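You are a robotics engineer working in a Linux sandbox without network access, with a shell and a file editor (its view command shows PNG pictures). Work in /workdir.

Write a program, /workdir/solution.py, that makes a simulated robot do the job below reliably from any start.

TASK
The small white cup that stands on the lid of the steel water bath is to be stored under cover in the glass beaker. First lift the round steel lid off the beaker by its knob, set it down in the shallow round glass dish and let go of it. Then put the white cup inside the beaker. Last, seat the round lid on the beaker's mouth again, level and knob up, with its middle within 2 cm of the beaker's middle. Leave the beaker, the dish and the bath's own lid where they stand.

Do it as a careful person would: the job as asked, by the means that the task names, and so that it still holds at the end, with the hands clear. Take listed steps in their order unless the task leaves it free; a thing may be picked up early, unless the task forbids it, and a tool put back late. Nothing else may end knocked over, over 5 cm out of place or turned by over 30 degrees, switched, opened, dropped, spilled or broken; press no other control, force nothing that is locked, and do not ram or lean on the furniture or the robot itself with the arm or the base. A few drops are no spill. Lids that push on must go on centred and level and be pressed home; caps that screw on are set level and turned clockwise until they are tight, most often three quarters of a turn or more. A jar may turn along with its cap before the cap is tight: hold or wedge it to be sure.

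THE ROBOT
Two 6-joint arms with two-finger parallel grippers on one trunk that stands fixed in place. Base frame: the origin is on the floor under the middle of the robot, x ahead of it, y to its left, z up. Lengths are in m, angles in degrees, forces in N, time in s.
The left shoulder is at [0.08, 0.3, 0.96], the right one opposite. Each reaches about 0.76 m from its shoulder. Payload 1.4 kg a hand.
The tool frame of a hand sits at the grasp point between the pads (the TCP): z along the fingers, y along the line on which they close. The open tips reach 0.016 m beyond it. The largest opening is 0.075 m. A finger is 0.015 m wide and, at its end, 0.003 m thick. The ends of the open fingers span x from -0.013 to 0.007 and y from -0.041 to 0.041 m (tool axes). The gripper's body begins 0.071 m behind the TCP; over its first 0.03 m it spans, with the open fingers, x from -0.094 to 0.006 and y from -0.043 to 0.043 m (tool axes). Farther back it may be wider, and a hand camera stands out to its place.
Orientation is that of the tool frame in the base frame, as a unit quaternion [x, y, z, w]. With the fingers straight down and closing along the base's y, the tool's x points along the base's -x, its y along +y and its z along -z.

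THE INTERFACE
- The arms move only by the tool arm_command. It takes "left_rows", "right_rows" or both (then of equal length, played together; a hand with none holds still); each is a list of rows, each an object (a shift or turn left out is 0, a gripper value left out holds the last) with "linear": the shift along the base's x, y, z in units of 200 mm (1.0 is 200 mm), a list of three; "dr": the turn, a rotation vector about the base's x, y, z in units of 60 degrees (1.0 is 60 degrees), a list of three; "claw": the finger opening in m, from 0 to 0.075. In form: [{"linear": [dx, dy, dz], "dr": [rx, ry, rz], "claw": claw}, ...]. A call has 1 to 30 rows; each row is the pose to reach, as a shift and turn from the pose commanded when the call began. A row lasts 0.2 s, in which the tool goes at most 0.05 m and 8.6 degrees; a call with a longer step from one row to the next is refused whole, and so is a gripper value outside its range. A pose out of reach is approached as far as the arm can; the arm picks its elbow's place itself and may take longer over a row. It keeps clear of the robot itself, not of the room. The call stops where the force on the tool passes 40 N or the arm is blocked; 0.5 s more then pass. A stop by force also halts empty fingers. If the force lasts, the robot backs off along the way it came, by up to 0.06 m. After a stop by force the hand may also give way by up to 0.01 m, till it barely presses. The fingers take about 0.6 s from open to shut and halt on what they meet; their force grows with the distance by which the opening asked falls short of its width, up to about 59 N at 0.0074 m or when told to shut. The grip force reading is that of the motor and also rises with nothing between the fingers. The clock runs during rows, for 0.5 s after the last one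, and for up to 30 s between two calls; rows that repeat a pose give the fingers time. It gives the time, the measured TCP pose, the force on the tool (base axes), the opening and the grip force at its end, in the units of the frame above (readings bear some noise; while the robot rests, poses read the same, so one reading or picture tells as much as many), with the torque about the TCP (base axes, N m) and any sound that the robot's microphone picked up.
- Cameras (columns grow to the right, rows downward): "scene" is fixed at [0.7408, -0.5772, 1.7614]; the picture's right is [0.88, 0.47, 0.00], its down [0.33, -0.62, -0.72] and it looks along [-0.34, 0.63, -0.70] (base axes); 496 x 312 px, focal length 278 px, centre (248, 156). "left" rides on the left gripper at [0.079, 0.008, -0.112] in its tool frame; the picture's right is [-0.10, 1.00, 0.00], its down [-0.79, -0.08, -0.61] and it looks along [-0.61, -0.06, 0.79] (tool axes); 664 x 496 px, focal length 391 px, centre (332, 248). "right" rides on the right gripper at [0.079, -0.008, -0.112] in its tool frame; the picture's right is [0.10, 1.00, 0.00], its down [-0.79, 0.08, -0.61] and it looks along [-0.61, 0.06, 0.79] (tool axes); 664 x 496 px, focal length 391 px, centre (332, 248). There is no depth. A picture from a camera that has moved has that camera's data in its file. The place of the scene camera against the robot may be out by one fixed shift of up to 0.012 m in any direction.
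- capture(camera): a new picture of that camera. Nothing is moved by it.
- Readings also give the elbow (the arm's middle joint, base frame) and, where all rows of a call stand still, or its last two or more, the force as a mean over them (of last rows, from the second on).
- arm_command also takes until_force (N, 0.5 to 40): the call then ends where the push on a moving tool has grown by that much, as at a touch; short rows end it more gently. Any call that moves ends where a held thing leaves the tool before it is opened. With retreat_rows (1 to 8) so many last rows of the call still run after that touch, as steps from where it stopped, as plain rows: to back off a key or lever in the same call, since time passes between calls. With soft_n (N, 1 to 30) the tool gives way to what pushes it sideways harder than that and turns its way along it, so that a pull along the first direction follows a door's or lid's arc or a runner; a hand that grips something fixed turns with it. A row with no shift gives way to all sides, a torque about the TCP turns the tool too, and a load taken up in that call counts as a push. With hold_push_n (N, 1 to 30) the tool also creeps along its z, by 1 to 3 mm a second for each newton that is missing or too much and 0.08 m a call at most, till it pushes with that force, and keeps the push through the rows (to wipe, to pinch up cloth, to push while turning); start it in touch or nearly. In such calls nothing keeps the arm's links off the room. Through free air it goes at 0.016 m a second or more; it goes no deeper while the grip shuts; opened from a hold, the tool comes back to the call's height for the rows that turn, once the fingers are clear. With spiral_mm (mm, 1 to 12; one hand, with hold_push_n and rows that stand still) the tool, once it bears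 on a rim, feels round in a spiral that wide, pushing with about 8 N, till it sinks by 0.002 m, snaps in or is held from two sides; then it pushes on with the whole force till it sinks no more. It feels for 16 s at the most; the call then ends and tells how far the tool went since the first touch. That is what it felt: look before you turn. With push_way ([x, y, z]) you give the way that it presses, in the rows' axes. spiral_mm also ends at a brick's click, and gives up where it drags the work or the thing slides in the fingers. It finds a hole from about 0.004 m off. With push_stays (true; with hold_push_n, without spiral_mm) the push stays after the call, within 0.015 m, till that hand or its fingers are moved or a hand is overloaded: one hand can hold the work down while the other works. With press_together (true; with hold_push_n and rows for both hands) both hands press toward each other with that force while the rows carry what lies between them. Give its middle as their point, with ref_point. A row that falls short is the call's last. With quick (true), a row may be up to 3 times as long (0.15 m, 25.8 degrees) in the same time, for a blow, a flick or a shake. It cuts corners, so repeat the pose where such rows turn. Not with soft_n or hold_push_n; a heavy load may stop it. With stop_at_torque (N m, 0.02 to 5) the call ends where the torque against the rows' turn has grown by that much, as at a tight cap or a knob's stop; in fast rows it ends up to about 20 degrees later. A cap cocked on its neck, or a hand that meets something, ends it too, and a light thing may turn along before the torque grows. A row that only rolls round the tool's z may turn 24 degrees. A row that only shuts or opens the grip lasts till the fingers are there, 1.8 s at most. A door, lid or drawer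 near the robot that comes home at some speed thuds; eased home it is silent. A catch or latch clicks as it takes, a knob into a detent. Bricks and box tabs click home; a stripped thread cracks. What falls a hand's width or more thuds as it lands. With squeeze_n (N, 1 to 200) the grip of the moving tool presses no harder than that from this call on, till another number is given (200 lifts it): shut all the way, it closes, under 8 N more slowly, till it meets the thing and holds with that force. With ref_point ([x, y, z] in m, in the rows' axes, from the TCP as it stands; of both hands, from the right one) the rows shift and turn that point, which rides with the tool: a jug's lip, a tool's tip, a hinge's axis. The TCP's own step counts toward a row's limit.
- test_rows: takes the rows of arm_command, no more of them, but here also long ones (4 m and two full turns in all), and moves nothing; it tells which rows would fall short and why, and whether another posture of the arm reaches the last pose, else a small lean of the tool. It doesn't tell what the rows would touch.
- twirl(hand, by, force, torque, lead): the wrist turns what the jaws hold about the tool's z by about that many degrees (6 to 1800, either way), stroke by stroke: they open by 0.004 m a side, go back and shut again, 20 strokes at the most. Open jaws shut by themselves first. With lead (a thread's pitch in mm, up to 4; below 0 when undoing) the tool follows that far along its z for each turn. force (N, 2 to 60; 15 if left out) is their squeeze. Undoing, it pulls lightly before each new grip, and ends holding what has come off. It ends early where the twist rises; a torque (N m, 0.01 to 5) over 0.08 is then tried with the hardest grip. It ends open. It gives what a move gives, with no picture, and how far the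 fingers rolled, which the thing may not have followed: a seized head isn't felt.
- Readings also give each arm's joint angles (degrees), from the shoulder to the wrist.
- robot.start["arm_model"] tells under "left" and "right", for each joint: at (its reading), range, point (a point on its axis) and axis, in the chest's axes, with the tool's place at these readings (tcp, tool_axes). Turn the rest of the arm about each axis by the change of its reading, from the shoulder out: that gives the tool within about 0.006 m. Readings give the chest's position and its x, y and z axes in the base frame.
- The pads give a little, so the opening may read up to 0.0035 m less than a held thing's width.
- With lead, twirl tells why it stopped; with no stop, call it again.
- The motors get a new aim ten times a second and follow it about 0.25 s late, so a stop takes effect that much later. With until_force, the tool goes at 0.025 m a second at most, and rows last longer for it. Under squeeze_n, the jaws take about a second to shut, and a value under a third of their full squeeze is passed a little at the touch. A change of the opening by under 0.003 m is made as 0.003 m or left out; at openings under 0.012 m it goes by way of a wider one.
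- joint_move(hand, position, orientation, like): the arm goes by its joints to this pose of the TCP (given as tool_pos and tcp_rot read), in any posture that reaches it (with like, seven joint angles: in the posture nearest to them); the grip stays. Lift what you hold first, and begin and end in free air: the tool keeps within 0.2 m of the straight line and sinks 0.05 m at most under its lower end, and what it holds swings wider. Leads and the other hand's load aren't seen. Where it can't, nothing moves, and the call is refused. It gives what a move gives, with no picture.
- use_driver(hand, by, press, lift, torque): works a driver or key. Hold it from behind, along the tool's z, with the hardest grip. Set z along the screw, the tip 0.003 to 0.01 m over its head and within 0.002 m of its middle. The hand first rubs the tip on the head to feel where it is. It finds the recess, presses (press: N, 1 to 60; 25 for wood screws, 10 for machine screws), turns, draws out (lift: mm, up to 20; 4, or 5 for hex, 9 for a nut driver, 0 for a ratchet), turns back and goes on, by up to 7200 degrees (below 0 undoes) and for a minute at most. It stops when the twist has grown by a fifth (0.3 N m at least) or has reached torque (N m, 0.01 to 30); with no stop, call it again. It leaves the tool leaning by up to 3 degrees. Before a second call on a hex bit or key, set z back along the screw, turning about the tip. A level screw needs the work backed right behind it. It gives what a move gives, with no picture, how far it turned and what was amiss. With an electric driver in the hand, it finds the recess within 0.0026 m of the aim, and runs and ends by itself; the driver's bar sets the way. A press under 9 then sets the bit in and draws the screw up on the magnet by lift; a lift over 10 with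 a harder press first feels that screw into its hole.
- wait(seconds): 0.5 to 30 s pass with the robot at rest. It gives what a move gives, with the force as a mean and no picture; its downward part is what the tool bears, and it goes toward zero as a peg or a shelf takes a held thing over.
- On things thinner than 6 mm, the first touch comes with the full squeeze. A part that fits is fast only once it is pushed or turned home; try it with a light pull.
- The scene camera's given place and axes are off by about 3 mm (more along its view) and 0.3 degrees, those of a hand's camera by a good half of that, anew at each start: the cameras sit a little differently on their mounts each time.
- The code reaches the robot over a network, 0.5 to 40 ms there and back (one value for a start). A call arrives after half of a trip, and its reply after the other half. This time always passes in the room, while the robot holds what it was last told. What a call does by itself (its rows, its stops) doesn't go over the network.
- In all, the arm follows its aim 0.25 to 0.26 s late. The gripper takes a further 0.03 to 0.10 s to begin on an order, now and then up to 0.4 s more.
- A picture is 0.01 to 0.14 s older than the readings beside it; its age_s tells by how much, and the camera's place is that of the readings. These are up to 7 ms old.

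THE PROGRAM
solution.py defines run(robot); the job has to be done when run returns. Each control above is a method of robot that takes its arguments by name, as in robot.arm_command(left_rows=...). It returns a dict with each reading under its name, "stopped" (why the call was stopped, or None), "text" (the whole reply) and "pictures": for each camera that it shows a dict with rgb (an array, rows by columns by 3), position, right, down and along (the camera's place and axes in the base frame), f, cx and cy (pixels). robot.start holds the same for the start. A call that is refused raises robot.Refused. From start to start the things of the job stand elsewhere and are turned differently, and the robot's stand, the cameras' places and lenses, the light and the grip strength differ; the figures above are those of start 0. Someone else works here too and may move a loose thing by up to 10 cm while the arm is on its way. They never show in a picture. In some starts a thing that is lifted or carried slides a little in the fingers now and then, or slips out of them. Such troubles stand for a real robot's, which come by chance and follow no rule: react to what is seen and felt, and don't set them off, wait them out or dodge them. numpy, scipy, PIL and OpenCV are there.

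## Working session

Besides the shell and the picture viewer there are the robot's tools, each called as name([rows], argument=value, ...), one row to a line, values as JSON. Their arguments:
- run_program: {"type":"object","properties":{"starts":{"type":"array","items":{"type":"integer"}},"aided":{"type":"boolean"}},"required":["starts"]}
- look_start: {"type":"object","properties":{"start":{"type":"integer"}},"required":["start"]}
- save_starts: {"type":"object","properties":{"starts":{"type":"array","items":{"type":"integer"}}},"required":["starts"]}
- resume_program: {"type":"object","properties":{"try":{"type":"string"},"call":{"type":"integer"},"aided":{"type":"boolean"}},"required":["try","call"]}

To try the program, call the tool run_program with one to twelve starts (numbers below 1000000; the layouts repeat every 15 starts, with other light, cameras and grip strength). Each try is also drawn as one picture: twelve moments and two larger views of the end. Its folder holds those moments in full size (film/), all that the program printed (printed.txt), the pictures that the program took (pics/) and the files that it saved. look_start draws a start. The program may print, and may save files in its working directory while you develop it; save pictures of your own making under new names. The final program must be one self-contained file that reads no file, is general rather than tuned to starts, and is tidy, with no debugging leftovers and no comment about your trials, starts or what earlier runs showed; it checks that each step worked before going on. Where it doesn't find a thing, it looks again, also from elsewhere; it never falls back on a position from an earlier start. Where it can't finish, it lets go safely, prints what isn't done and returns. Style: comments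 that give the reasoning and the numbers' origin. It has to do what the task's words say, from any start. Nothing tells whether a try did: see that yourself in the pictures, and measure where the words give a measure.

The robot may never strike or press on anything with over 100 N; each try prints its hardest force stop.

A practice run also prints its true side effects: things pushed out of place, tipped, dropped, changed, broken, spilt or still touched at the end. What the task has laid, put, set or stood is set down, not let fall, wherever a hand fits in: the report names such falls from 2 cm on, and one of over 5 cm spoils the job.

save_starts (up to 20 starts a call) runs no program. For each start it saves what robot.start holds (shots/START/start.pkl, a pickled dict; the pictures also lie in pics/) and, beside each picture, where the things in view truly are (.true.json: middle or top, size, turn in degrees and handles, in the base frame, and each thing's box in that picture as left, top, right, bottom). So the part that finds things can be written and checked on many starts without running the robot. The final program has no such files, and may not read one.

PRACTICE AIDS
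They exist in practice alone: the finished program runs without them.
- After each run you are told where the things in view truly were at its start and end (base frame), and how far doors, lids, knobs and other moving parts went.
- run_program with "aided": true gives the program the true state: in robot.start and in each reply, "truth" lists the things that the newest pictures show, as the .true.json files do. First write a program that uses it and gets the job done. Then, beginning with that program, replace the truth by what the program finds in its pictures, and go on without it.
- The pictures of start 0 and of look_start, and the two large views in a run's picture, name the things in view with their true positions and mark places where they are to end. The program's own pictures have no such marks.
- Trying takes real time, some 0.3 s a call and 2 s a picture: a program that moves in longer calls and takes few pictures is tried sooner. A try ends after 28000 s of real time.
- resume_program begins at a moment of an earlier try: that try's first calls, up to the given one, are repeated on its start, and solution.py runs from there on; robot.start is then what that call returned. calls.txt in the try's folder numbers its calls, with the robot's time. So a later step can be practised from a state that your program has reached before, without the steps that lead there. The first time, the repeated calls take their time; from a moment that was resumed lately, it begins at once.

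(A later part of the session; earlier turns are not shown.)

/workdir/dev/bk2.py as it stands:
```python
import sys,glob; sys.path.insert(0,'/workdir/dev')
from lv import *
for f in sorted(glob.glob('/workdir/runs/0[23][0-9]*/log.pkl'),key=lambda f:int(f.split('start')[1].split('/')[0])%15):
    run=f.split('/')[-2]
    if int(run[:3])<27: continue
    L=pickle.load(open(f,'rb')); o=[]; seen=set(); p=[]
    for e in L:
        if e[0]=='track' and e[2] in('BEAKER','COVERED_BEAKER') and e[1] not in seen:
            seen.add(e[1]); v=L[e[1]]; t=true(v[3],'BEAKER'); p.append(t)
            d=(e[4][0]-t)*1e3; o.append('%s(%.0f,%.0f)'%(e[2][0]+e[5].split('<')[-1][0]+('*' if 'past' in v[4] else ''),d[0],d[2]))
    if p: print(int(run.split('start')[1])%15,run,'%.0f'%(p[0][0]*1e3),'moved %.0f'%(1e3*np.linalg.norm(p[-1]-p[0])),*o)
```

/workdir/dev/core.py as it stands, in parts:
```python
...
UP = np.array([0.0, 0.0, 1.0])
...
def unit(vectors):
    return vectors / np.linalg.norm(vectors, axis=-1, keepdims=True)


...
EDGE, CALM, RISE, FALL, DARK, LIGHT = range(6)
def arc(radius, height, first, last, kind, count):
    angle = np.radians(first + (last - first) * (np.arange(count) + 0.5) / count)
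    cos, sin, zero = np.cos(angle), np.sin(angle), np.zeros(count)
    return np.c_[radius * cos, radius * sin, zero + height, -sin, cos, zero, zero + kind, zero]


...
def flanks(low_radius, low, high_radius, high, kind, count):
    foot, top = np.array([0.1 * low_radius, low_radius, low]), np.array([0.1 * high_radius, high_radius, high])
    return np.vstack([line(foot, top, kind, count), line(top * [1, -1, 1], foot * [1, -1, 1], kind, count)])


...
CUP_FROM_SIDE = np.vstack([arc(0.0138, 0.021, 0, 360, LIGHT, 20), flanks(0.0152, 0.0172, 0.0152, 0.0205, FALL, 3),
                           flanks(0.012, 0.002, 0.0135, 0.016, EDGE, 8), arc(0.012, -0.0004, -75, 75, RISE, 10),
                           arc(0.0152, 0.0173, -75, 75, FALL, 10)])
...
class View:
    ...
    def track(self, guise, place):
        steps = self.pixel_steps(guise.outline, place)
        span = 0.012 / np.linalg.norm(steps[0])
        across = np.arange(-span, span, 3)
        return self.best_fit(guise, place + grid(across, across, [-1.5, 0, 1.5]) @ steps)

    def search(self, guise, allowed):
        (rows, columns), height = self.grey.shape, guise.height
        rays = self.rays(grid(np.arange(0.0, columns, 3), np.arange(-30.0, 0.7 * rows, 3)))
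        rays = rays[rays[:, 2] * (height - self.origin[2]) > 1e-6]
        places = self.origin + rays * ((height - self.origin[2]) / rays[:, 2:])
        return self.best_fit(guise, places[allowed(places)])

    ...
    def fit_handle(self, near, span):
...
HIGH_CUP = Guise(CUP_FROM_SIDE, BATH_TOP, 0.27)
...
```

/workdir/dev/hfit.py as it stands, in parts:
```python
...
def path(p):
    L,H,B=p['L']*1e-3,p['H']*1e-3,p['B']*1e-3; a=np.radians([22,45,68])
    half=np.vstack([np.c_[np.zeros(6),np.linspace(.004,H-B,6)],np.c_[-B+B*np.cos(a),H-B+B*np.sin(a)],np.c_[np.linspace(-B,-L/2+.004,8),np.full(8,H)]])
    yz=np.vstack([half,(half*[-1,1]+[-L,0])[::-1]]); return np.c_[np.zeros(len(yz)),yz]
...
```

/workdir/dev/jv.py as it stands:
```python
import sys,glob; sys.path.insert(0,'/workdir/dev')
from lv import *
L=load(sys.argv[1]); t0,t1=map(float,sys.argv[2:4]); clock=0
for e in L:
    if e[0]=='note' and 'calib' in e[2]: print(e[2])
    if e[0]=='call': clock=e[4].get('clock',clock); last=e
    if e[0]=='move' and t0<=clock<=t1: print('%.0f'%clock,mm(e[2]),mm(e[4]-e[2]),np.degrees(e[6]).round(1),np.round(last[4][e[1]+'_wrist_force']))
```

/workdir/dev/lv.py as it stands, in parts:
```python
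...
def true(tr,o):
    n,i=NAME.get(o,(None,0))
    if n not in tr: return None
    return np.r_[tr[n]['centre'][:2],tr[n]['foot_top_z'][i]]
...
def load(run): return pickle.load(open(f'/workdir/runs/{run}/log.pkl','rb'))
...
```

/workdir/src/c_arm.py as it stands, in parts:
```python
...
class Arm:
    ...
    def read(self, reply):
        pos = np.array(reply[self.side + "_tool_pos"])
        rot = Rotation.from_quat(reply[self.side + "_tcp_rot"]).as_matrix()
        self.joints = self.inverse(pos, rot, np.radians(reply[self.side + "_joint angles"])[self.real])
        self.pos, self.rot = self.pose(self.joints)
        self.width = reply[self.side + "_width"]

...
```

View /workdir/runs/035_start74/film.png

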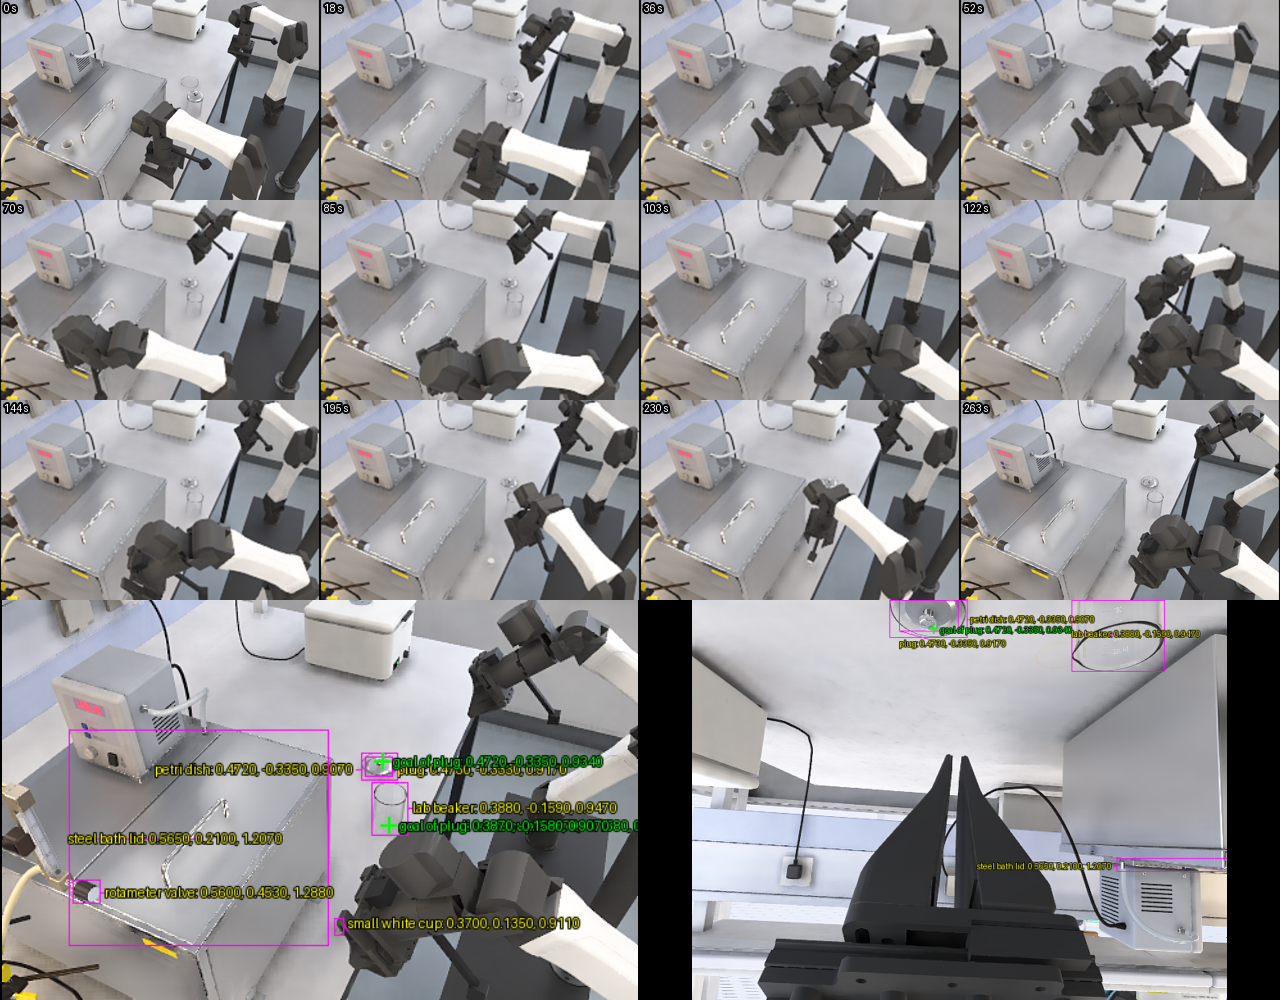

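```bash
cd /workdir; python dev/lv.py 035_start74 164 215 -m | cut -c1-150 | tail -n +8 | head -60; python dev/jv.py 035_start74 164 185
```

```text
204s #135 l to [354.4,142.6,1055.0] err [7.9,-5.4,-5.8] p19 w45.5 attempt
204s #135 choose left [-48, 0, 30] stow_cup
206s #136 left claw 0.044 -> 0.0455 0.0
207s #137 l to [349.6,152.6,967.5] err [3.1,-3.4,-3.5] p1 w45.5 approach
   axis [-0.0, -0.0, -1.0] tilt 180 207s #138 track CUP_BAS 0.41 err [-0.6,-4.2,-2.3] chg [-0.2,1.9,2.7]
208s #139 STOP stopped in row 3 (left hand): the arm was blocked; the commanded pose is now the measured one
208s #139 TROUBLE the left arm stopped in row 3 (left hand): the arm was blocked; the commanded pose is now the measured one send<move<go
208s #139 l to [369.2,131.8,947.2] err [-13.1,13.4,10.8] p0 w45.5 approach
210s #140 l to [356.1,145.2,1055.0] err [-0.6,-0.1,-1.9] p20 w45.5 attempt
210s #140 choose left [-48, 0, 30] stow_cup
212s #141 left claw 0.044 -> 0.0455 0.1
213s #142 l to [349.3,154.4,967.5] err [1.1,-1.4,-0.5] p1 w45.5 approach
   axis [-0.0, -0.0, -1.0] tilt 180 213s #143 track CUP_BAS 0.46 err [-1.0,-5.9,-1.8] chg [-0.4,-1.7,0.5]
214s #144 STOP stopped in row 3 (left hand): the arm was blocked; the commanded pose is now the measured one
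214s #144 TROUBLE the left arm stopped in row 3 (left hand): the arm was blocked; the commanded pose is now the measured one send<move<go
214s #144 l to [368.8,130.1,945.0] err [-14.9,18.0,15.3] p0 w45.5 approach
calib right [0.0, -1.19, -1.38] [-0.1543, 1.289, 1.7131]
calib left [4.5, 0.5, -0.19] [3.1837, 0.2711, 0.0831]
```

```bash
cd /workdir; ls runs/035_start74/film; python -c "
import cv2,glob,numpy as np
f=sorted(glob.glob('runs/035_start74/film/*'))
ims=[cv2.imread(x) for x in f]; print([i.shape for i in ims][:3])
cv2.imwrite('dev/a.png',np.hstack([cv2.resize(ims[i],(640,400)) for i in (9,10)]))"
```

```text
00_0s.png
01_18s.png
02_36s.png
03_52s.png
04_70s.png
05_85s.png
06_103s.png
07_122s.png
08_144s.png
09_195s.png
10_230s.png
11_263s.png
[(400, 640, 3), (400, 640, 3), (400, 640, 3)]
```

```bash
cd /workdir; python dev/lv.py 035_start74 165 204 -m | cut -c1-150 | head -40; python dev/jv.py 035_start74 165 265 | head -40; grep -n "blocked" runs/035_start74/calls.txt | head -3; python - <<'E'
import pickle
L=pickle.load(open('/workdir/runs/035_start74/log.pkl','rb'))
for e in L:
    if e[0]=='call' and e[1] in (139,): print(e[4]['text'])
E
```

```text
195s #129 left claw 0.044 -> 0.0455 0.1
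197s #130 l to [258.8,164.3,1069.7] err [-0.6,0.2,0.7] p27 w45.5 approach
199s #131 l to [343.4,163.8,1063.8] err [-0.0,0.1,-1.9] p20 w45.5 approach
200s #132 l to [346.3,162.4,967.5] err [-0.5,0.7,0.6] p0 w45.5 approach
   axis [-0.0, -0.0, -1.0] tilt 180 200s #133 track CUP_BAS 0.38 err [-0.4,-6.1,-5.1] chg [-3.8,-19.5,-0.2]
202s #134 l to [369.5,129.9,944.3] err [-15.2,12.7,12.6] p0 w45.5 approach
202s #134 TROUBLE something is in the left hand's way settle<approach<shift_cup
204s #135 l to [354.4,142.6,1055.0] err [7.9,-5.4,-5.8] p19 w45.5 attempt
204s #135 choose left [-48, 0, 30] stow_cup
calib right [0.0, -1.19, -1.38] [-0.1543, 1.289, 1.7131]
calib left [4.5, 0.5, -0.19] [3.1837, 0.2711, 0.0831]
197 [258.8,164.3,1069.7] [-0.6,0.2,0.7] [ 50.8 -23.5 104.7  69.2 100.2 -37.0] [ 1.0 -0.0  3.0]
199 [343.4,163.8,1063.8] [-0.0,0.1,-1.9] [ 34.7  -5.1  91.4  69.3  92.6 -51.5] [-2.0  2.0 -2.0]
200 [346.3,162.4,967.5] [-0.5,0.7,0.6] [ 33.1  10.8  94.7  69.7  89.9 -52.6] [-1.0 -0.0  0.0]
202 [369.5,129.9,944.3] [-15.2,12.7,12.6] [ 35.0  17.5  89.1  71.3  89.4 -50.7] [-11.0   9.0   1.0]
204 [354.4,142.6,1055.0] [7.9,-5.4,-5.8] [ 36.7   0.9  88.5  66.4  92.9 -49.4] [ 1.0 -2.0 -0.0]
207 [349.6,152.6,967.5] [3.1,-3.4,-3.5] [ 33.7  13.6  92.1  68.4  89.5 -45.0] [-4.0  1.0 -1.0]
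208 [369.2,131.8,947.2] [-13.1,13.4,10.8] [ 34.0  15.3  91.3  68.0  89.6 -44.5] [1.0 1.0 0.0]
210 [356.1,145.2,1055.0] [-0.6,-0.1,-1.9] [ 30.9   0.6  86.6  69.5  83.4 -47.0] [ 4.0 -2.0  2.0]
213 [349.3,154.4,967.5] [1.1,-1.4,-0.5] [ 33.0  12.8  92.3  69.0  88.9 -45.3] [ 2.0 -1.0  1.0]
214 [368.8,130.1,945.0] [-14.9,18.0,15.3] [ 33.4  14.8  91.3  68.8  88.8 -45.0] [ 0.0 -0.0 -0.0]
216 [353.9,148.1,1055.0] [-1.2,0.8,-3.1] [ 30.8   0.1  87.3  69.8  83.8 -46.8] [-1.0 -0.0 -3.0]
220 [349.0,152.8,967.5] [0.7,-0.7,1.5] [ 33.3  12.3  92.4  69.1  88.9 -45.5] [1.0 1.0 2.0]
221 [368.9,130.0,944.1] [-19.5,15.0,18.0] [ 34.4  16.7  88.9  71.8  89.1 -44.3] [ 2.0 -1.0  2.0]
223 [349.4,145.0,1055.0] [3.3,-2.3,-1.6] [ 31.9  -0.7  88.1  68.0  84.1 -46.0] [-3.0 -1.0 -3.0]
226 [349.1,152.7,967.5] [1.9,-1.2,-1.0] [ 33.4  12.8  92.4  68.8  89.3 -45.5] [-0.0  2.0  1.0]
228 [368.8,129.8,944.8] [-18.4,15.7,15.9] [ 34.4  16.3  89.7  70.8  89.5 -43.9] [ 3.0 -2.0  1.0]
230 [350.5,145.5,1055.0] [2.0,-1.2,-2.8] [ 31.6  -0.3  87.8  68.6  84.0 -46.1] [-1.0  0.0 -1.0]
233 [349.0,152.6,967.5] [1.9,-1.4,1.8] [ 33.3  12.7  91.9  69.2  89.0 -45.6] [ 1.0 -0.0  1.0]
234 [368.7,129.6,943.4] [-15.9,14.6,16.5] [ 34.2  16.0  90.1  69.9  89.1 -44.4] [ 2.0 -1.0  2.0]
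236 [352.8,144.2,1055.0] [0.9,-1.0,-3.1] [ 31.8  -0.0  87.7  68.5  84.2 -46.3] [-1.0 -1.0 -2.0]
239 [348.9,152.4,967.5] [1.2,-1.8,0.9] [ 33.5  12.7  92.1  69.1  88.9 -45.5] [0.0 0.0 1.0]
240 [368.9,130.1,945.2] [-13.7,14.6,14.9] [ 33.8  15.2  90.9  68.6  88.9 -45.1] [2.0 0.0 0.0]
242 [355.2,144.7,1055.0] [-2.3,0.7,-2.8] [ 31.4   0.5  86.8  69.8  84.0 -46.7] [-1.0 -1.0 -2.0]
245 [349.1,152.9,967.5] [2.0,-2.3,1.1] [ 33.3  12.7  92.0  69.0  88.8 -45.4] [-1.0 -0.0  2.0]
247 [369.0,130.0,944.9] [-18.5,12.7,17.5] [ 34.7  17.1  88.3  72.0  89.3 -44.0] [-12.0  10.0  -0.0]
248 [350.5,142.7,1055.0] [9.9,-5.7,-9.6] [ 32.0   1.2  88.0  66.6  84.1 -45.9] [ 0.0 -2.0  0.0]
252 [349.2,152.7,967.5] [3.4,-2.4,-4.2] [ 33.4  13.5  92.3  68.3  89.2 -45.3] [0.0 1.0 1.0]
253 [368.8,130.4,945.1] [-20.7,16.5,17.8] [ 34.3  16.6  88.9  72.4  89.1 -44.3] [ 1.0 -1.0  2.0]
255 [348.1,146.8,1055.0] [3.8,-1.1,-1.5] [ 31.3  -1.3  88.7  68.0  83.7 -46.4] [ 0.0 -2.0  0.0]
259 [270.0,145.7,1055.0] [1.5,-1.3,-1.9] [ 54.7 -25.3 112.7  58.6 124.9  45.4] [2.0 0.0 0.0]
261 [270.0,299.8,1150.0] [1.3,-1.0,-2.6] [ -1.9 -35.1  95.4  69.3  88.3  -1.4] [ 0.0 -3.0  0.0]
263 [270.0,-300.2,1150.0] [-0.3,0.4,0.4] [  0.3 -31.4  94.2  72.2  90.9   1.5] [-0.0 -3.0 -3.0]
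clock: 208.2
left_tool_pos: [0.3527, 0.1385, 0.9598]
left_tcp_rot: [0.632, 0.774, 0.001, 0.047]
left_wrist_force: [1.3, 0.9, 0.4]
left_moment: [0.05, 0.04, -0.02]
left_width: 0.0455
left_gripper_force: 0.1
left_joint angles: [34.0, 15.3, 0.0, 91.2, 68.1, 89.6, -44.5]
left_elbow: [0.1341, 0.25, 1.2149]
right_tool_pos: [0.2607, -0.469, 1.0711]
right_tcp_rot: [0.352, 0.922, -0.062, 0.147]
right_wrist_force: [0.2, 0.5, -0.8]
right_moment: [0.03, -0.01, 0.01]
right_width: 0.004
right_gripper_force: 0.1
right_joint angles: [-39.5, -5.8, 0.0, 88.5, 79.0, 91.4, 2.0]
right_elbow: [0.0551, -0.296, 1.223]
left joints allow a turn about the tool's z of: [70.0, -170.0]
the left forearm leant on something, up to 21 N
chest position: [-0.0001, -0.0002, 0.9601]
chest axes: [[1.0, 0.0, 0.0], [0.0, 1.0, 0.0], [0.0, 0.0, 1.0]]
stops so far: 1
stopped in row 3 (left hand): the arm was blocked; the commanded pose is now the measured one
```

View /workdir/dev/a.png

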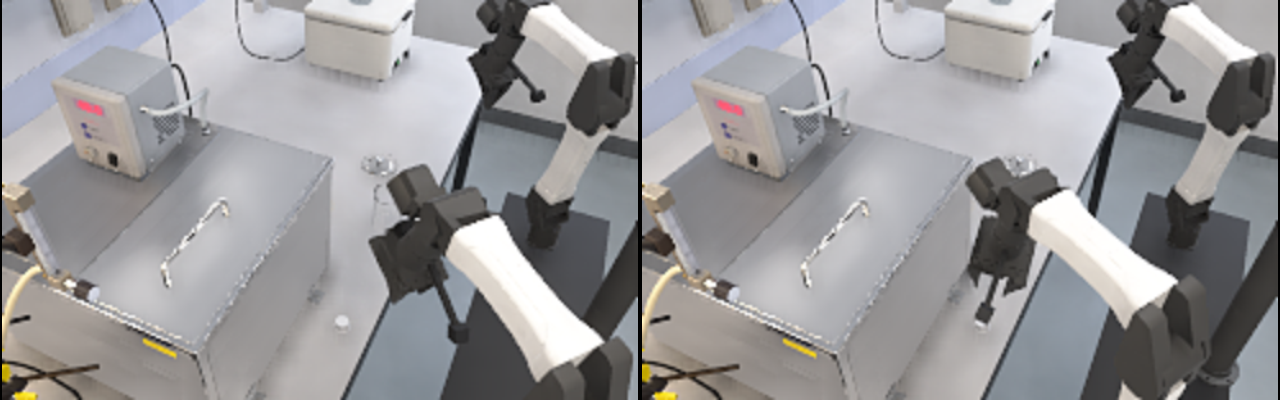

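```bash
cd /workdir; python dev/bk2.py | grep 035_; python dev/lv.py 035_start93 75 330 | cut -c1-150 | grep -v claw | head -70
```

```text
1 035_start76 465 moved 3 Ca(-0,1) Ca(-0,1) Bl*(-1,1) Bl(-2,1) Bm*(-1,1) Cm(-2,2)
2 035_start77 515 moved 3 Ca(1,-0) Ca(1,0) Bl*(0,1) Bl(-0,1) Bm*(1,-1) Cm(-1,3)
3 035_start108 554 moved 4 Ca(4,-1) Ca(2,1) Ca(2,0) Bl*(2,1) Bl(3,3) Bm*(5,-2) Cm(2,0)
3 035_start78 554 moved 1 Ca(1,1) Ca(2,1) Bl*(2,2) Bl(1,2) Bm*(3,-2) Cm(-1,4)
3 035_start93 554 moved 1 Ca(3,-1) Ca(2,-0) Bl*(2,2) Bl(1,2) Bm*(2,-0) Cm(2,-1)
11 035_start71 419 moved 0 Ca(1,-1) Ca(-1,1) Bl*(-1,0) Bl(-2,1) Bm*(-0,-0) Cm(-1,1)
12 035_start72 526 moved 2 Ca(-1,-1) Ca(-2,1) Bl*(-2,1) Bl(-1,0) Bm*(-1,1) Cm(0,-1)
14 035_start74 388 moved 0 Ca(-2,0) Ca(-2,1)
75s #58 TROUBLE the fingers have missed the cup seize<reach_for_cup<stow_cup
85s #66 handle 0.19 chg [-2.4,-1.8,-0.4] err [-0.6,99.2,-3.3] true cup [0.0,0.0,0.0] 0
85s #66 search CUP_FRO 0.28 err [-4.4,0.9,-0.5]
92s #68 handle 0.13 chg [3.5,1.3,3.9] err [2.9,100.5,0.6] true cup [0.0,0.0,0.0] 0
92s #68 track CUP_FRO 0.35 err [-1.7,5.2,3.1] chg [-0.8,3.0,2.6]
92s #68 plan [-4,-96,0] [-24, 74, 90] 0.075 start [-5,-17,9] way [-82,37,45] stroke [23,51,0] room 5
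124s #89 handle 0.20 chg [-3.1,0.9,-2.3] err [-0.2,101.4,-1.8] true cup [28.0,31.0,0.0] 0
124s #89 search CUP_FRO 0.32 err [-0.6,1.3,-0.7]
130s #91 handle 0.20 chg [-1.9,1.8,6.3] err [-2.0,103.3,4.6] true cup [28.0,31.0,0.0] 0
130s #91 track CUP_FRO 0.36 err [-1.5,0.0,2.8] chg [1.0,-3.1,-1.8]
130s #91 plan [28,-72,0] [0, 74, 90] 0.075 start [2,-18,9] way [-90,0,20] stroke [0,44,0] room 5
159s #111 handle 0.18 chg [-10.3,-3.0,-6.1] err [-12.4,100.3,-1.6] true cup [29.0,69.0,0.0] 0
159s #111 search CUP_FRO 0.32 err [3.6,1.4,-3.5]
164s #113 handle 0.07 chg [5.6,1.3,-1.3] err [-6.8,101.6,-2.9] true cup [29.0,69.0,0.0] 0
164s #113 TROUBLE the handle of the bath's lid is not made out look_over_bath<aim_at_cup<reach_for_cup
167s #115 handle 0.17 chg [11.9,-1.2,-2.2] err [-0.4,99.1,-3.7] true cup [29.0,69.0,0.0] 0
167s #115 search CUP_FRO 0.31 err [3.9,-1.4,-1.8]
172s #117 handle 0.21 chg [2.6,1.8,1.1] err [2.1,100.9,-2.7] true cup [29.0,69.0,0.0] 0
172s #117 track CUP_FRO 0.34 err [3.2,-1.0,-1.4] chg [-3.2,-1.4,1.3]
172s #117 plan [31,-33,0] [-52, 80, 20] 0.0 start [-12,-13,9] way [-55,71,0] stroke [13,10,0] room 3
217s #149 handle 0.18 chg [-3.1,-1.6,1.2] err [-0.9,99.3,-1.4] true cup [44.0,76.0,0.0] 0
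217s #149 search CUP_FRO 0.35 err [-8.3,-2.2,-0.1]
222s #151 handle 0.30 chg [2.6,1.5,-0.2] err [1.6,100.8,-1.6] true cup [44.0,76.0,0.0] 0
222s #151 track CUP_FRO 0.20 err [2.4,-0.1,-1.5] chg [8.1,0.6,0.2]
222s #151 search CUP_FRO 0.20 err [2.7,-0.3,-1.5]
222s #151 TROUBLE the cup is not where it was spot<aim_at_cup<reach_for_cup
225s #153 handle 0.18 chg [-3.4,-2.1,-2.9] err [-1.8,98.7,-4.6] true cup [44.0,76.0,0.0] 0
225s #153 search CUP_FRO 0.38 err [-5.9,-2.4,-2.7]
230s #155 handle 0.23 chg [5.0,0.0,0.6] err [3.2,98.7,-4.0] true cup [44.0,76.0,0.0] 0
230s #155 track CUP_FRO 0.26 err [4.5,-2.5,-2.8] chg [5.5,-0.1,1.2]
230s #155 search CUP_FRO 0.26 err [4.8,-2.7,-2.8]
230s #155 plan [44,-24,0] [-44, 76, 30] 0.0 start [-10,-15,9] way [-65,63,0] stroke [14,14,0] room 6
265s #183 handle 0.21 chg [-4.3,-0.4,3.2] err [-1.1,98.3,-0.7] true cup [61.0,86.0,0.0] 0
265s #183 search CUP_FRO 0.36 err [-0.7,-2.3,-0.6]
270s #185 handle 0.28 chg [3.0,3.3,-1.1] err [1.9,101.6,-1.9] true cup [61.0,86.0,0.0] 0
270s #185 track CUP_FRO 0.21 err [8.1,-2.2,-1.9] chg [5.8,-3.1,-0.1]
270s #185 search CUP_FRO 0.21 err [10.0,-3.2,-2.1]
270s #185 TROUBLE the cup is not where it was spot<aim_at_cup<reach_for_cup
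273s #187 handle 0.19 chg [-0.2,-2.2,-2.8] err [1.7,99.5,-4.7] true cup [61.0,86.0,0.0] 0
273s #187 search CUP_FRO 0.33 err [-0.9,-1.5,-2.3]
277s #189 handle 0.28 chg [0.4,1.7,3.3] err [2.1,101.2,-1.3] true cup [61.0,86.0,0.0] 0
277s #189 track CUP_FRO 0.21 err [4.0,-1.5,-0.9] chg [4.6,-1.7,0.4]
277s #189 search CUP_FRO 0.21 err [3.9,-1.5,-1.0]
277s #189 TROUBLE the cup is not where it was spot<aim_at_cup<reach_for_cup
280s #191 handle 0.22 chg [-2.0,-3.0,-0.2] err [0.1,98.2,-1.5] true cup [61.0,86.0,0.0] 0
280s #191 search CUP_FRO 0.35 err [-0.9,-2.3,-0.8]
284s #193 handle 0.29 chg [3.1,2.5,-0.9] err [3.2,100.8,-2.4] true cup [61.0,86.0,0.0] 0
284s #193 track CUP_FRO 0.20 err [3.0,-0.3,-1.3] chg [0.8,-0.6,1.1]
284s #193 search CUP_FRO 0.20 err [3.6,-0.6,-1.3]
284s #193 TROUBLE the cup is not where it was spot<aim_at_cup<reach_for_cup
287s #195 handle 0.19 chg [-5.3,-2.4,0.0] err [-2.1,98.4,-2.4] true cup [61.0,86.0,0.0] 0
287s #195 search CUP_FRO 0.37 err [5.7,-1.7,-1.4]
292s #197 handle 0.30 chg [4.1,2.7,0.7] err [1.9,101.1,-1.8] true cup [61.0,86.0,0.0] 0
292s #197 track CUP_FRO 0.22 err [-2.7,1.0,-0.6] chg [-12.5,-0.1,1.2]
292s #197 search CUP_FRO 0.26 err [-62.1,98.2,-1.3]
292s #197 TROUBLE the cup is not where it was spot<aim_at_cup<reach_for_cup
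294s #199 handle 0.19 chg [-1.2,-2.7,-1.2] err [0.7,98.5,-2.9] true cup [61.0,86.0,0.0] 0
294s #199 search CUP_FRO 0.36 err [4.1,-1.7,-1.3]
299s #201 handle 0.28 chg [2.6,2.0,0.5] err [3.3,100.5,-2.4] true cup [61.0,86.0,0.0] 0
299s #201 track CUP_FRO 0.20 err [-0.1,0.4,-0.7] chg [-6.7,0.1,1.8]
299s #201 search CUP_FRO 0.21 err [-1.1,0.9,-0.5]
299s #201 TROUBLE the cup is not where it was spot<aim_at_cup<reach_for_cup
301s #203 handle 0.21 chg [-2.0,-2.8,1.0] err [1.3,97.6,-1.5] true cup [61.0,86.0,0.0] 0
301s #203 search CUP_FRO 0.28 err [-5.8,-4.4,-0.4]
306s #205 handle 0.24 chg [1.8,2.7,-1.1] err [3.0,100.4,-2.6] true cup [61.0,86.0,0.0] 0
306s #205 track CUP_FRO 0.22 err [-23.9,15.0,3.9] chg [-19.9,16.7,6.5]
306s #205 search CUP_FRO 0.22 err [-24.1,15.1,3.9]
306s #205 TROUBLE the cup has been moved spot<aim_at_cup<reach_for_cup
309s #207 handle 0.21 chg [-3.7,-1.5,1.6] err [-0.7,98.8,-1.0] true cup [61.0,86.0,0.0] 0
309s #207 search CUP_FRO 0.34 err [-4.7,-3.2,-0.5]
```

```bash
cd /workdir; python dev/lv.py 035_start93 217 315 -p -f > /dev/null; python - <<'E'
import cv2,numpy as np
a=cv2.imread('/workdir/dev/a.png'); b=cv2.imread('/workdir/dev/b.png'); print(a.shape,b.shape)
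w=1560; b=cv2.resize(b[:298],(w,int(298*w/b.shape[1])))
cv2.imwrite('/workdir/dev/c.png',np.vstack([a[:520],b]))
E
```

```text
(1300, 1560, 3) (1490, 1592, 3)
```

View /workdir/dev/c.png

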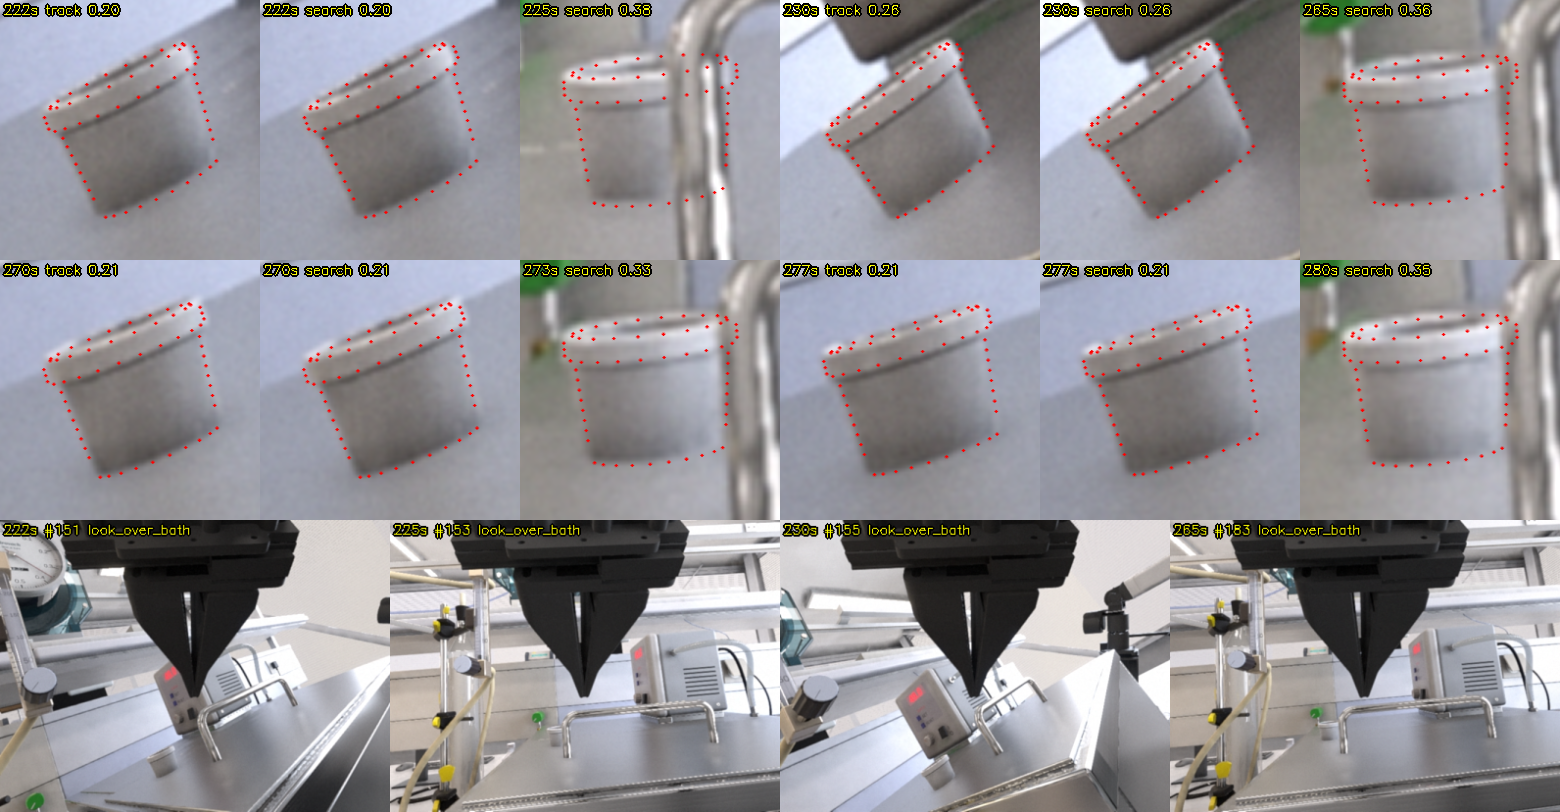

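```bash
cd /workdir; cat > dev/trk.py <<'E'
import sys,glob; sys.path.insert(0,'/workdir/dev')
from lv import *
rng=np.random.default_rng(0)
def var(k):
    if k==0: return CUP_FROM_SIDE
    if k==1: return np.vstack([arc(0.0138, 0.021, 0, 360, LIGHT, 12), flanks(0.0152, 0.0172, 0.0152, 0.0205, EDGE, 3),
                           flanks(0.012, 0.002, 0.0135, 0.016, EDGE, 8), arc(0.012, -0.0004, -75, 75, RISE, 10),
                           arc(0.0152, 0.0173, -75, 75, FALL, 10)])
    if k==2: return np.vstack([arc(0.0138, 0.021, 90, 270, LIGHT, 8), arc(0.0145, 0.0195, -75, 75, LIGHT, 6), flanks(0.0152, 0.0172, 0.0152, 0.0205, FALL, 3),
                           flanks(0.012, 0.002, 0.0135, 0.016, EDGE, 8), arc(0.012, -0.0004, -75, 75, RISE, 10),
                           arc(0.0152, 0.0173, -75, 75, FALL, 10)])
T={k:[] for k in range(3)}; F={k:[] for k in range(3)}; E={k:[] for k in range(3)}
for f in sorted(glob.glob('/workdir/runs/0[23]*/log.pkl')):
    L=pickle.load(open(f,'rb'))
    for e in L:
        if e[0]=='track' and e[2]=='CUP_FROM_SIDE' and 'aim_at_cup' in e[5]:
            v=L[e[1]]; t=true(v[3],'CUP')
            if t is None or np.linalg.norm(e[3][0]-t)>.02: continue
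            V=View(*v[2]); h=[x for x in L if x[0]=='fit_handle' and x[1]==e[1]]
            if not h: continue
            V.fit_handle(h[0][4][0],[.005]*3); s=unit((t-V.origin)*[1,1,0]); p=np.cross(UP,s)
            for k in T:
                g=HIGH_CUP._replace(outline=var(k)); pl,sc=V.track(g,e[3][0]); T[k].append(sc); E[k].append([(pl-t)@s,(pl-t)@p])
                for side in (1,-1):
                    pl,sc=V.track(g,t+side*.05*p)
                    if np.linalg.norm(pl-t)>.02: F[k].append(sc)
for k in T: print(k,len(T[k]),np.sort(T[k])[:14].round(2).tolist(),np.median(T[k]).round(2),'\n  false',np.sort(F[k])[::-1][:12].round(2).tolist(),np.median(F[k]).round(2),'\n  err',np.mean(E[k],0)*1e3,np.std(E[k],0)*1e3,np.abs(E[k]).max(0)*1e3)
E
time python dev/trk.py
```

```text
0 66 [-0.0, 0.17, 0.2, 0.2, 0.2, 0.21, 0.21, 0.22, 0.22, 0.24, 0.24, 0.26, 0.26, 0.29] 0.38 
  false [0.16, 0.16, 0.13, 0.13, 0.13, 0.13, 0.13, 0.12, 0.12, 0.11, 0.11, 0.11] 0.04 
  err [1.5 1.3] [7.1 3.6] [43.7 26.3]
1 66 [-0.0, 0.18, 0.3, 0.3, 0.3, 0.3, 0.31, 0.31, 0.31, 0.32, 0.32, 0.32, 0.33, 0.33] 0.42 
  false [0.2, 0.19, 0.19, 0.18, 0.18, 0.18, 0.18, 0.17, 0.17, 0.16, 0.16, 0.15] 0.07 
  err [2.7 1.3] [5.9 3.6] [43.7 26.3]
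2 66 [-0.0, 0.12, 0.18, 0.18, 0.19, 0.2, 0.2, 0.2, 0.21, 0.22, 0.23, 0.23, 0.24, 0.24] 0.3 
  false [0.17, 0.16, 0.16, 0.15, 0.14, 0.14, 0.14, 0.13, 0.13, 0.12, 0.12, 0.12] 0.07 
  err [0.8 1.2] [9.3 3.6] [43.7 26.3]
real	0m45.315s
user	0m38.562s
sys	0m6.806s
```

```bash
cd /workdir; cat > dev/trk2.py <<'E'
import sys,glob; sys.path.insert(0,'/workdir/dev')
from lv import *
def mk(nl,ck,nf,nb,nc):
    return np.vstack([arc(0.0138, 0.021, 0, 360, LIGHT, nl), flanks(0.0152, 0.0172, 0.0152, 0.0205, ck, 3),
                           flanks(0.012, 0.002, 0.0135, 0.016, EDGE, nf), arc(0.012, -0.0004, -75, 75, RISE, nb),
                           arc(0.0152, 0.0173, -75, 75, FALL, nc)])
VAR=[mk(20,FALL,8,10,10),mk(12,EDGE,8,10,10),mk(12,FALL,8,10,10),mk(16,EDGE,8,12,14)]
T={k:[] for k in range(len(VAR))}; F={k:[] for k in T}; E={k:[] for k in T}; n=0
for f in sorted(glob.glob('/workdir/runs/0[23]*/log.pkl')):
    L=pickle.load(open(f,'rb')); m=0
    for e in L:
        if e[0]=='search' and e[2]=='CUP_FROM_SIDE' and 'find_cup_on_bath' in e[5]:
            v=L[e[1]]; t=true(v[3],'CUP')
            h=[x for x in L if x[0]=='fit_handle' and x[1]==e[1]]
            if t is None or not h or e[4][0] is None or np.linalg.norm(e[4][0]-t)>.02: continue
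            m+=1; n+=1
            if m>5 or n%2!=int(sys.argv[1]): continue
            V=View(*v[2]); H,_=V.fit_handle(h[0][4][0],[.005]*3); s=unit((t-V.origin)*[1,1,0]); p=np.cross(UP,s)
            on=lambda P:(np.abs(P-H-[0.01,-0.06,0])[:,:2]<[0.105,0.13]).all(1)
            for k in T:
                g=HIGH_CUP._replace(outline=VAR[k],height=H[2]); pl,sc=V.search(g,on); T[k].append(sc); E[k].append([(pl-t)@s,(pl-t)@p])
                pl,sc=V.search(g,lambda P:on(P)&(np.abs((P-t)@p)>.035))
                F[k].append(sc)
pickle.dump((T,F,E),open('/tmp/trk%s.pkl'%sys.argv[1],'wb'))
E
(OMP_NUM_THREADS=1 python dev/trk2.py 0 & OMP_NUM_THREADS=1 python dev/trk2.py 1; wait); python - <<'E'
import pickle,numpy as np
A=[pickle.load(open('/tmp/trk%d.pkl'%i,'rb')) for i in (0,1)]
T,F,E=[{k:A[0][j][k]+A[1][j][k] for k in A[0][j]} for j in range(3)]
for k in T: print(k,len(T[k]),np.sort(T[k])[:12].round(2).tolist(),np.median(T[k]).round(2),'\n  false',np.sort(F[k])[::-1][:12].round(2).tolist(),np.median(F[k]).round(2),'\n  err',(np.mean(E[k],0)*1e3).round(1),(np.std(E[k],0)*1e3).round(1),(np.abs(E[k]).max(0)*1e3).round(1))
E
```

```text
0 49 [0.28, 0.31, 0.32, 0.32, 0.32, 0.32, 0.32, 0.32, 0.33, 0.34, 0.34, 0.34] 0.39 
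  false [0.11, 0.1, 0.1, 0.09, 0.09, 0.08, 0.08, 0.08, 0.07, 0.07, 0.07, 0.07] 0.05 
  err [ 1.3 -0.9] [2.9 1.5] [8.2 5.3]
1 49 [0.34, 0.35, 0.35, 0.35, 0.35, 0.35, 0.36, 0.36, 0.36, 0.36, 0.37, 0.37] 0.42 
  false [0.15, 0.14, 0.13, 0.12, 0.11, 0.11, 0.11, 0.1, 0.1, 0.1, 0.1, 0.1] 0.08 
  err [ 1.9 -0.9] [3.3 1.6] [8.8 6.2]
2 49 [0.31, 0.32, 0.33, 0.34, 0.35, 0.35, 0.35, 0.35, 0.35, 0.35, 0.35, 0.35] 0.4 
  false [0.15, 0.13, 0.12, 0.12, 0.11, 0.11, 0.11, 0.1, 0.1, 0.09, 0.09, 0.09] 0.08 
  err [ 1.3 -1. ] [3.3 1.6] [12.5  6.2]
3 49 [0.32, 0.32, 0.32, 0.34, 0.34, 0.34, 0.35, 0.36, 0.36, 0.36, 0.36, 0.37] 0.41 
  false [0.14, 0.13, 0.12, 0.12, 0.12, 0.11, 0.11, 0.11, 0.11, 0.1, 0.1, 0.1] 0.07 
  err [ 1.8 -0.9] [3.  1.5] [8.1 5.3]
```

```bash
cd /workdir; python - <<'E'
s=open('dev/trk.py').read()
a=s.index('def var'); b=s.index('T={k')
s=s[:a]+'''def mk(nl,ck,nf,nb,nc):
    return np.vstack([arc(0.0138, 0.021, 0, 360, LIGHT, nl), flanks(0.0152, 0.0172, 0.0152, 0.0205, ck, 3),
                           flanks(0.012, 0.002, 0.0135, 0.016, EDGE, nf), arc(0.012, -0.0004, -75, 75, RISE, nb),
                           arc(0.0152, 0.0173, -75, 75, FALL, nc)])
var=lambda k:[mk(20,FALL,8,10,10),mk(12,EDGE,8,10,10),mk(16,EDGE,8,12,14)][k]
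'''+s[b:]
s=s.replace("T[k].append(sc); E[k].append([(pl-t)@s,(pl-t)@p])","T[k].append(sc); E[k]+=[[(pl-t)@s,(pl-t)@p]]*int(sc>.1)")
open('dev/trk.py','w').write(s)
E
python dev/trk.py
```

```text
0 66 [-0.0, 0.17, 0.2, 0.2, 0.2, 0.21, 0.21, 0.22, 0.22, 0.24, 0.24, 0.26, 0.26, 0.29] 0.38 
  false [0.16, 0.16, 0.13, 0.13, 0.13, 0.13, 0.13, 0.12, 0.12, 0.11, 0.11, 0.11] 0.04 
  err [0.9 0.9] [4.9 1.8] [28.2  5.0]
1 66 [-0.0, 0.18, 0.3, 0.3, 0.3, 0.3, 0.31, 0.31, 0.31, 0.32, 0.32, 0.32, 0.33, 0.33] 0.42 
  false [0.2, 0.19, 0.19, 0.18, 0.18, 0.18, 0.18, 0.17, 0.17, 0.16, 0.16, 0.15] 0.07 
  err [2.1 0.9] [3.0 1.8] [7.5 5.6]
2 66 [-0.0, 0.17, 0.28, 0.28, 0.29, 0.29, 0.3, 0.3, 0.31, 0.31, 0.32, 0.32, 0.33, 0.33] 0.42 
  false [0.21, 0.2, 0.2, 0.19, 0.18, 0.17, 0.17, 0.17, 0.16, 0.16, 0.15, 0.15] 0.08 
  err [2.0 0.9] [3.5 1.8] [12.9  4.7]
```

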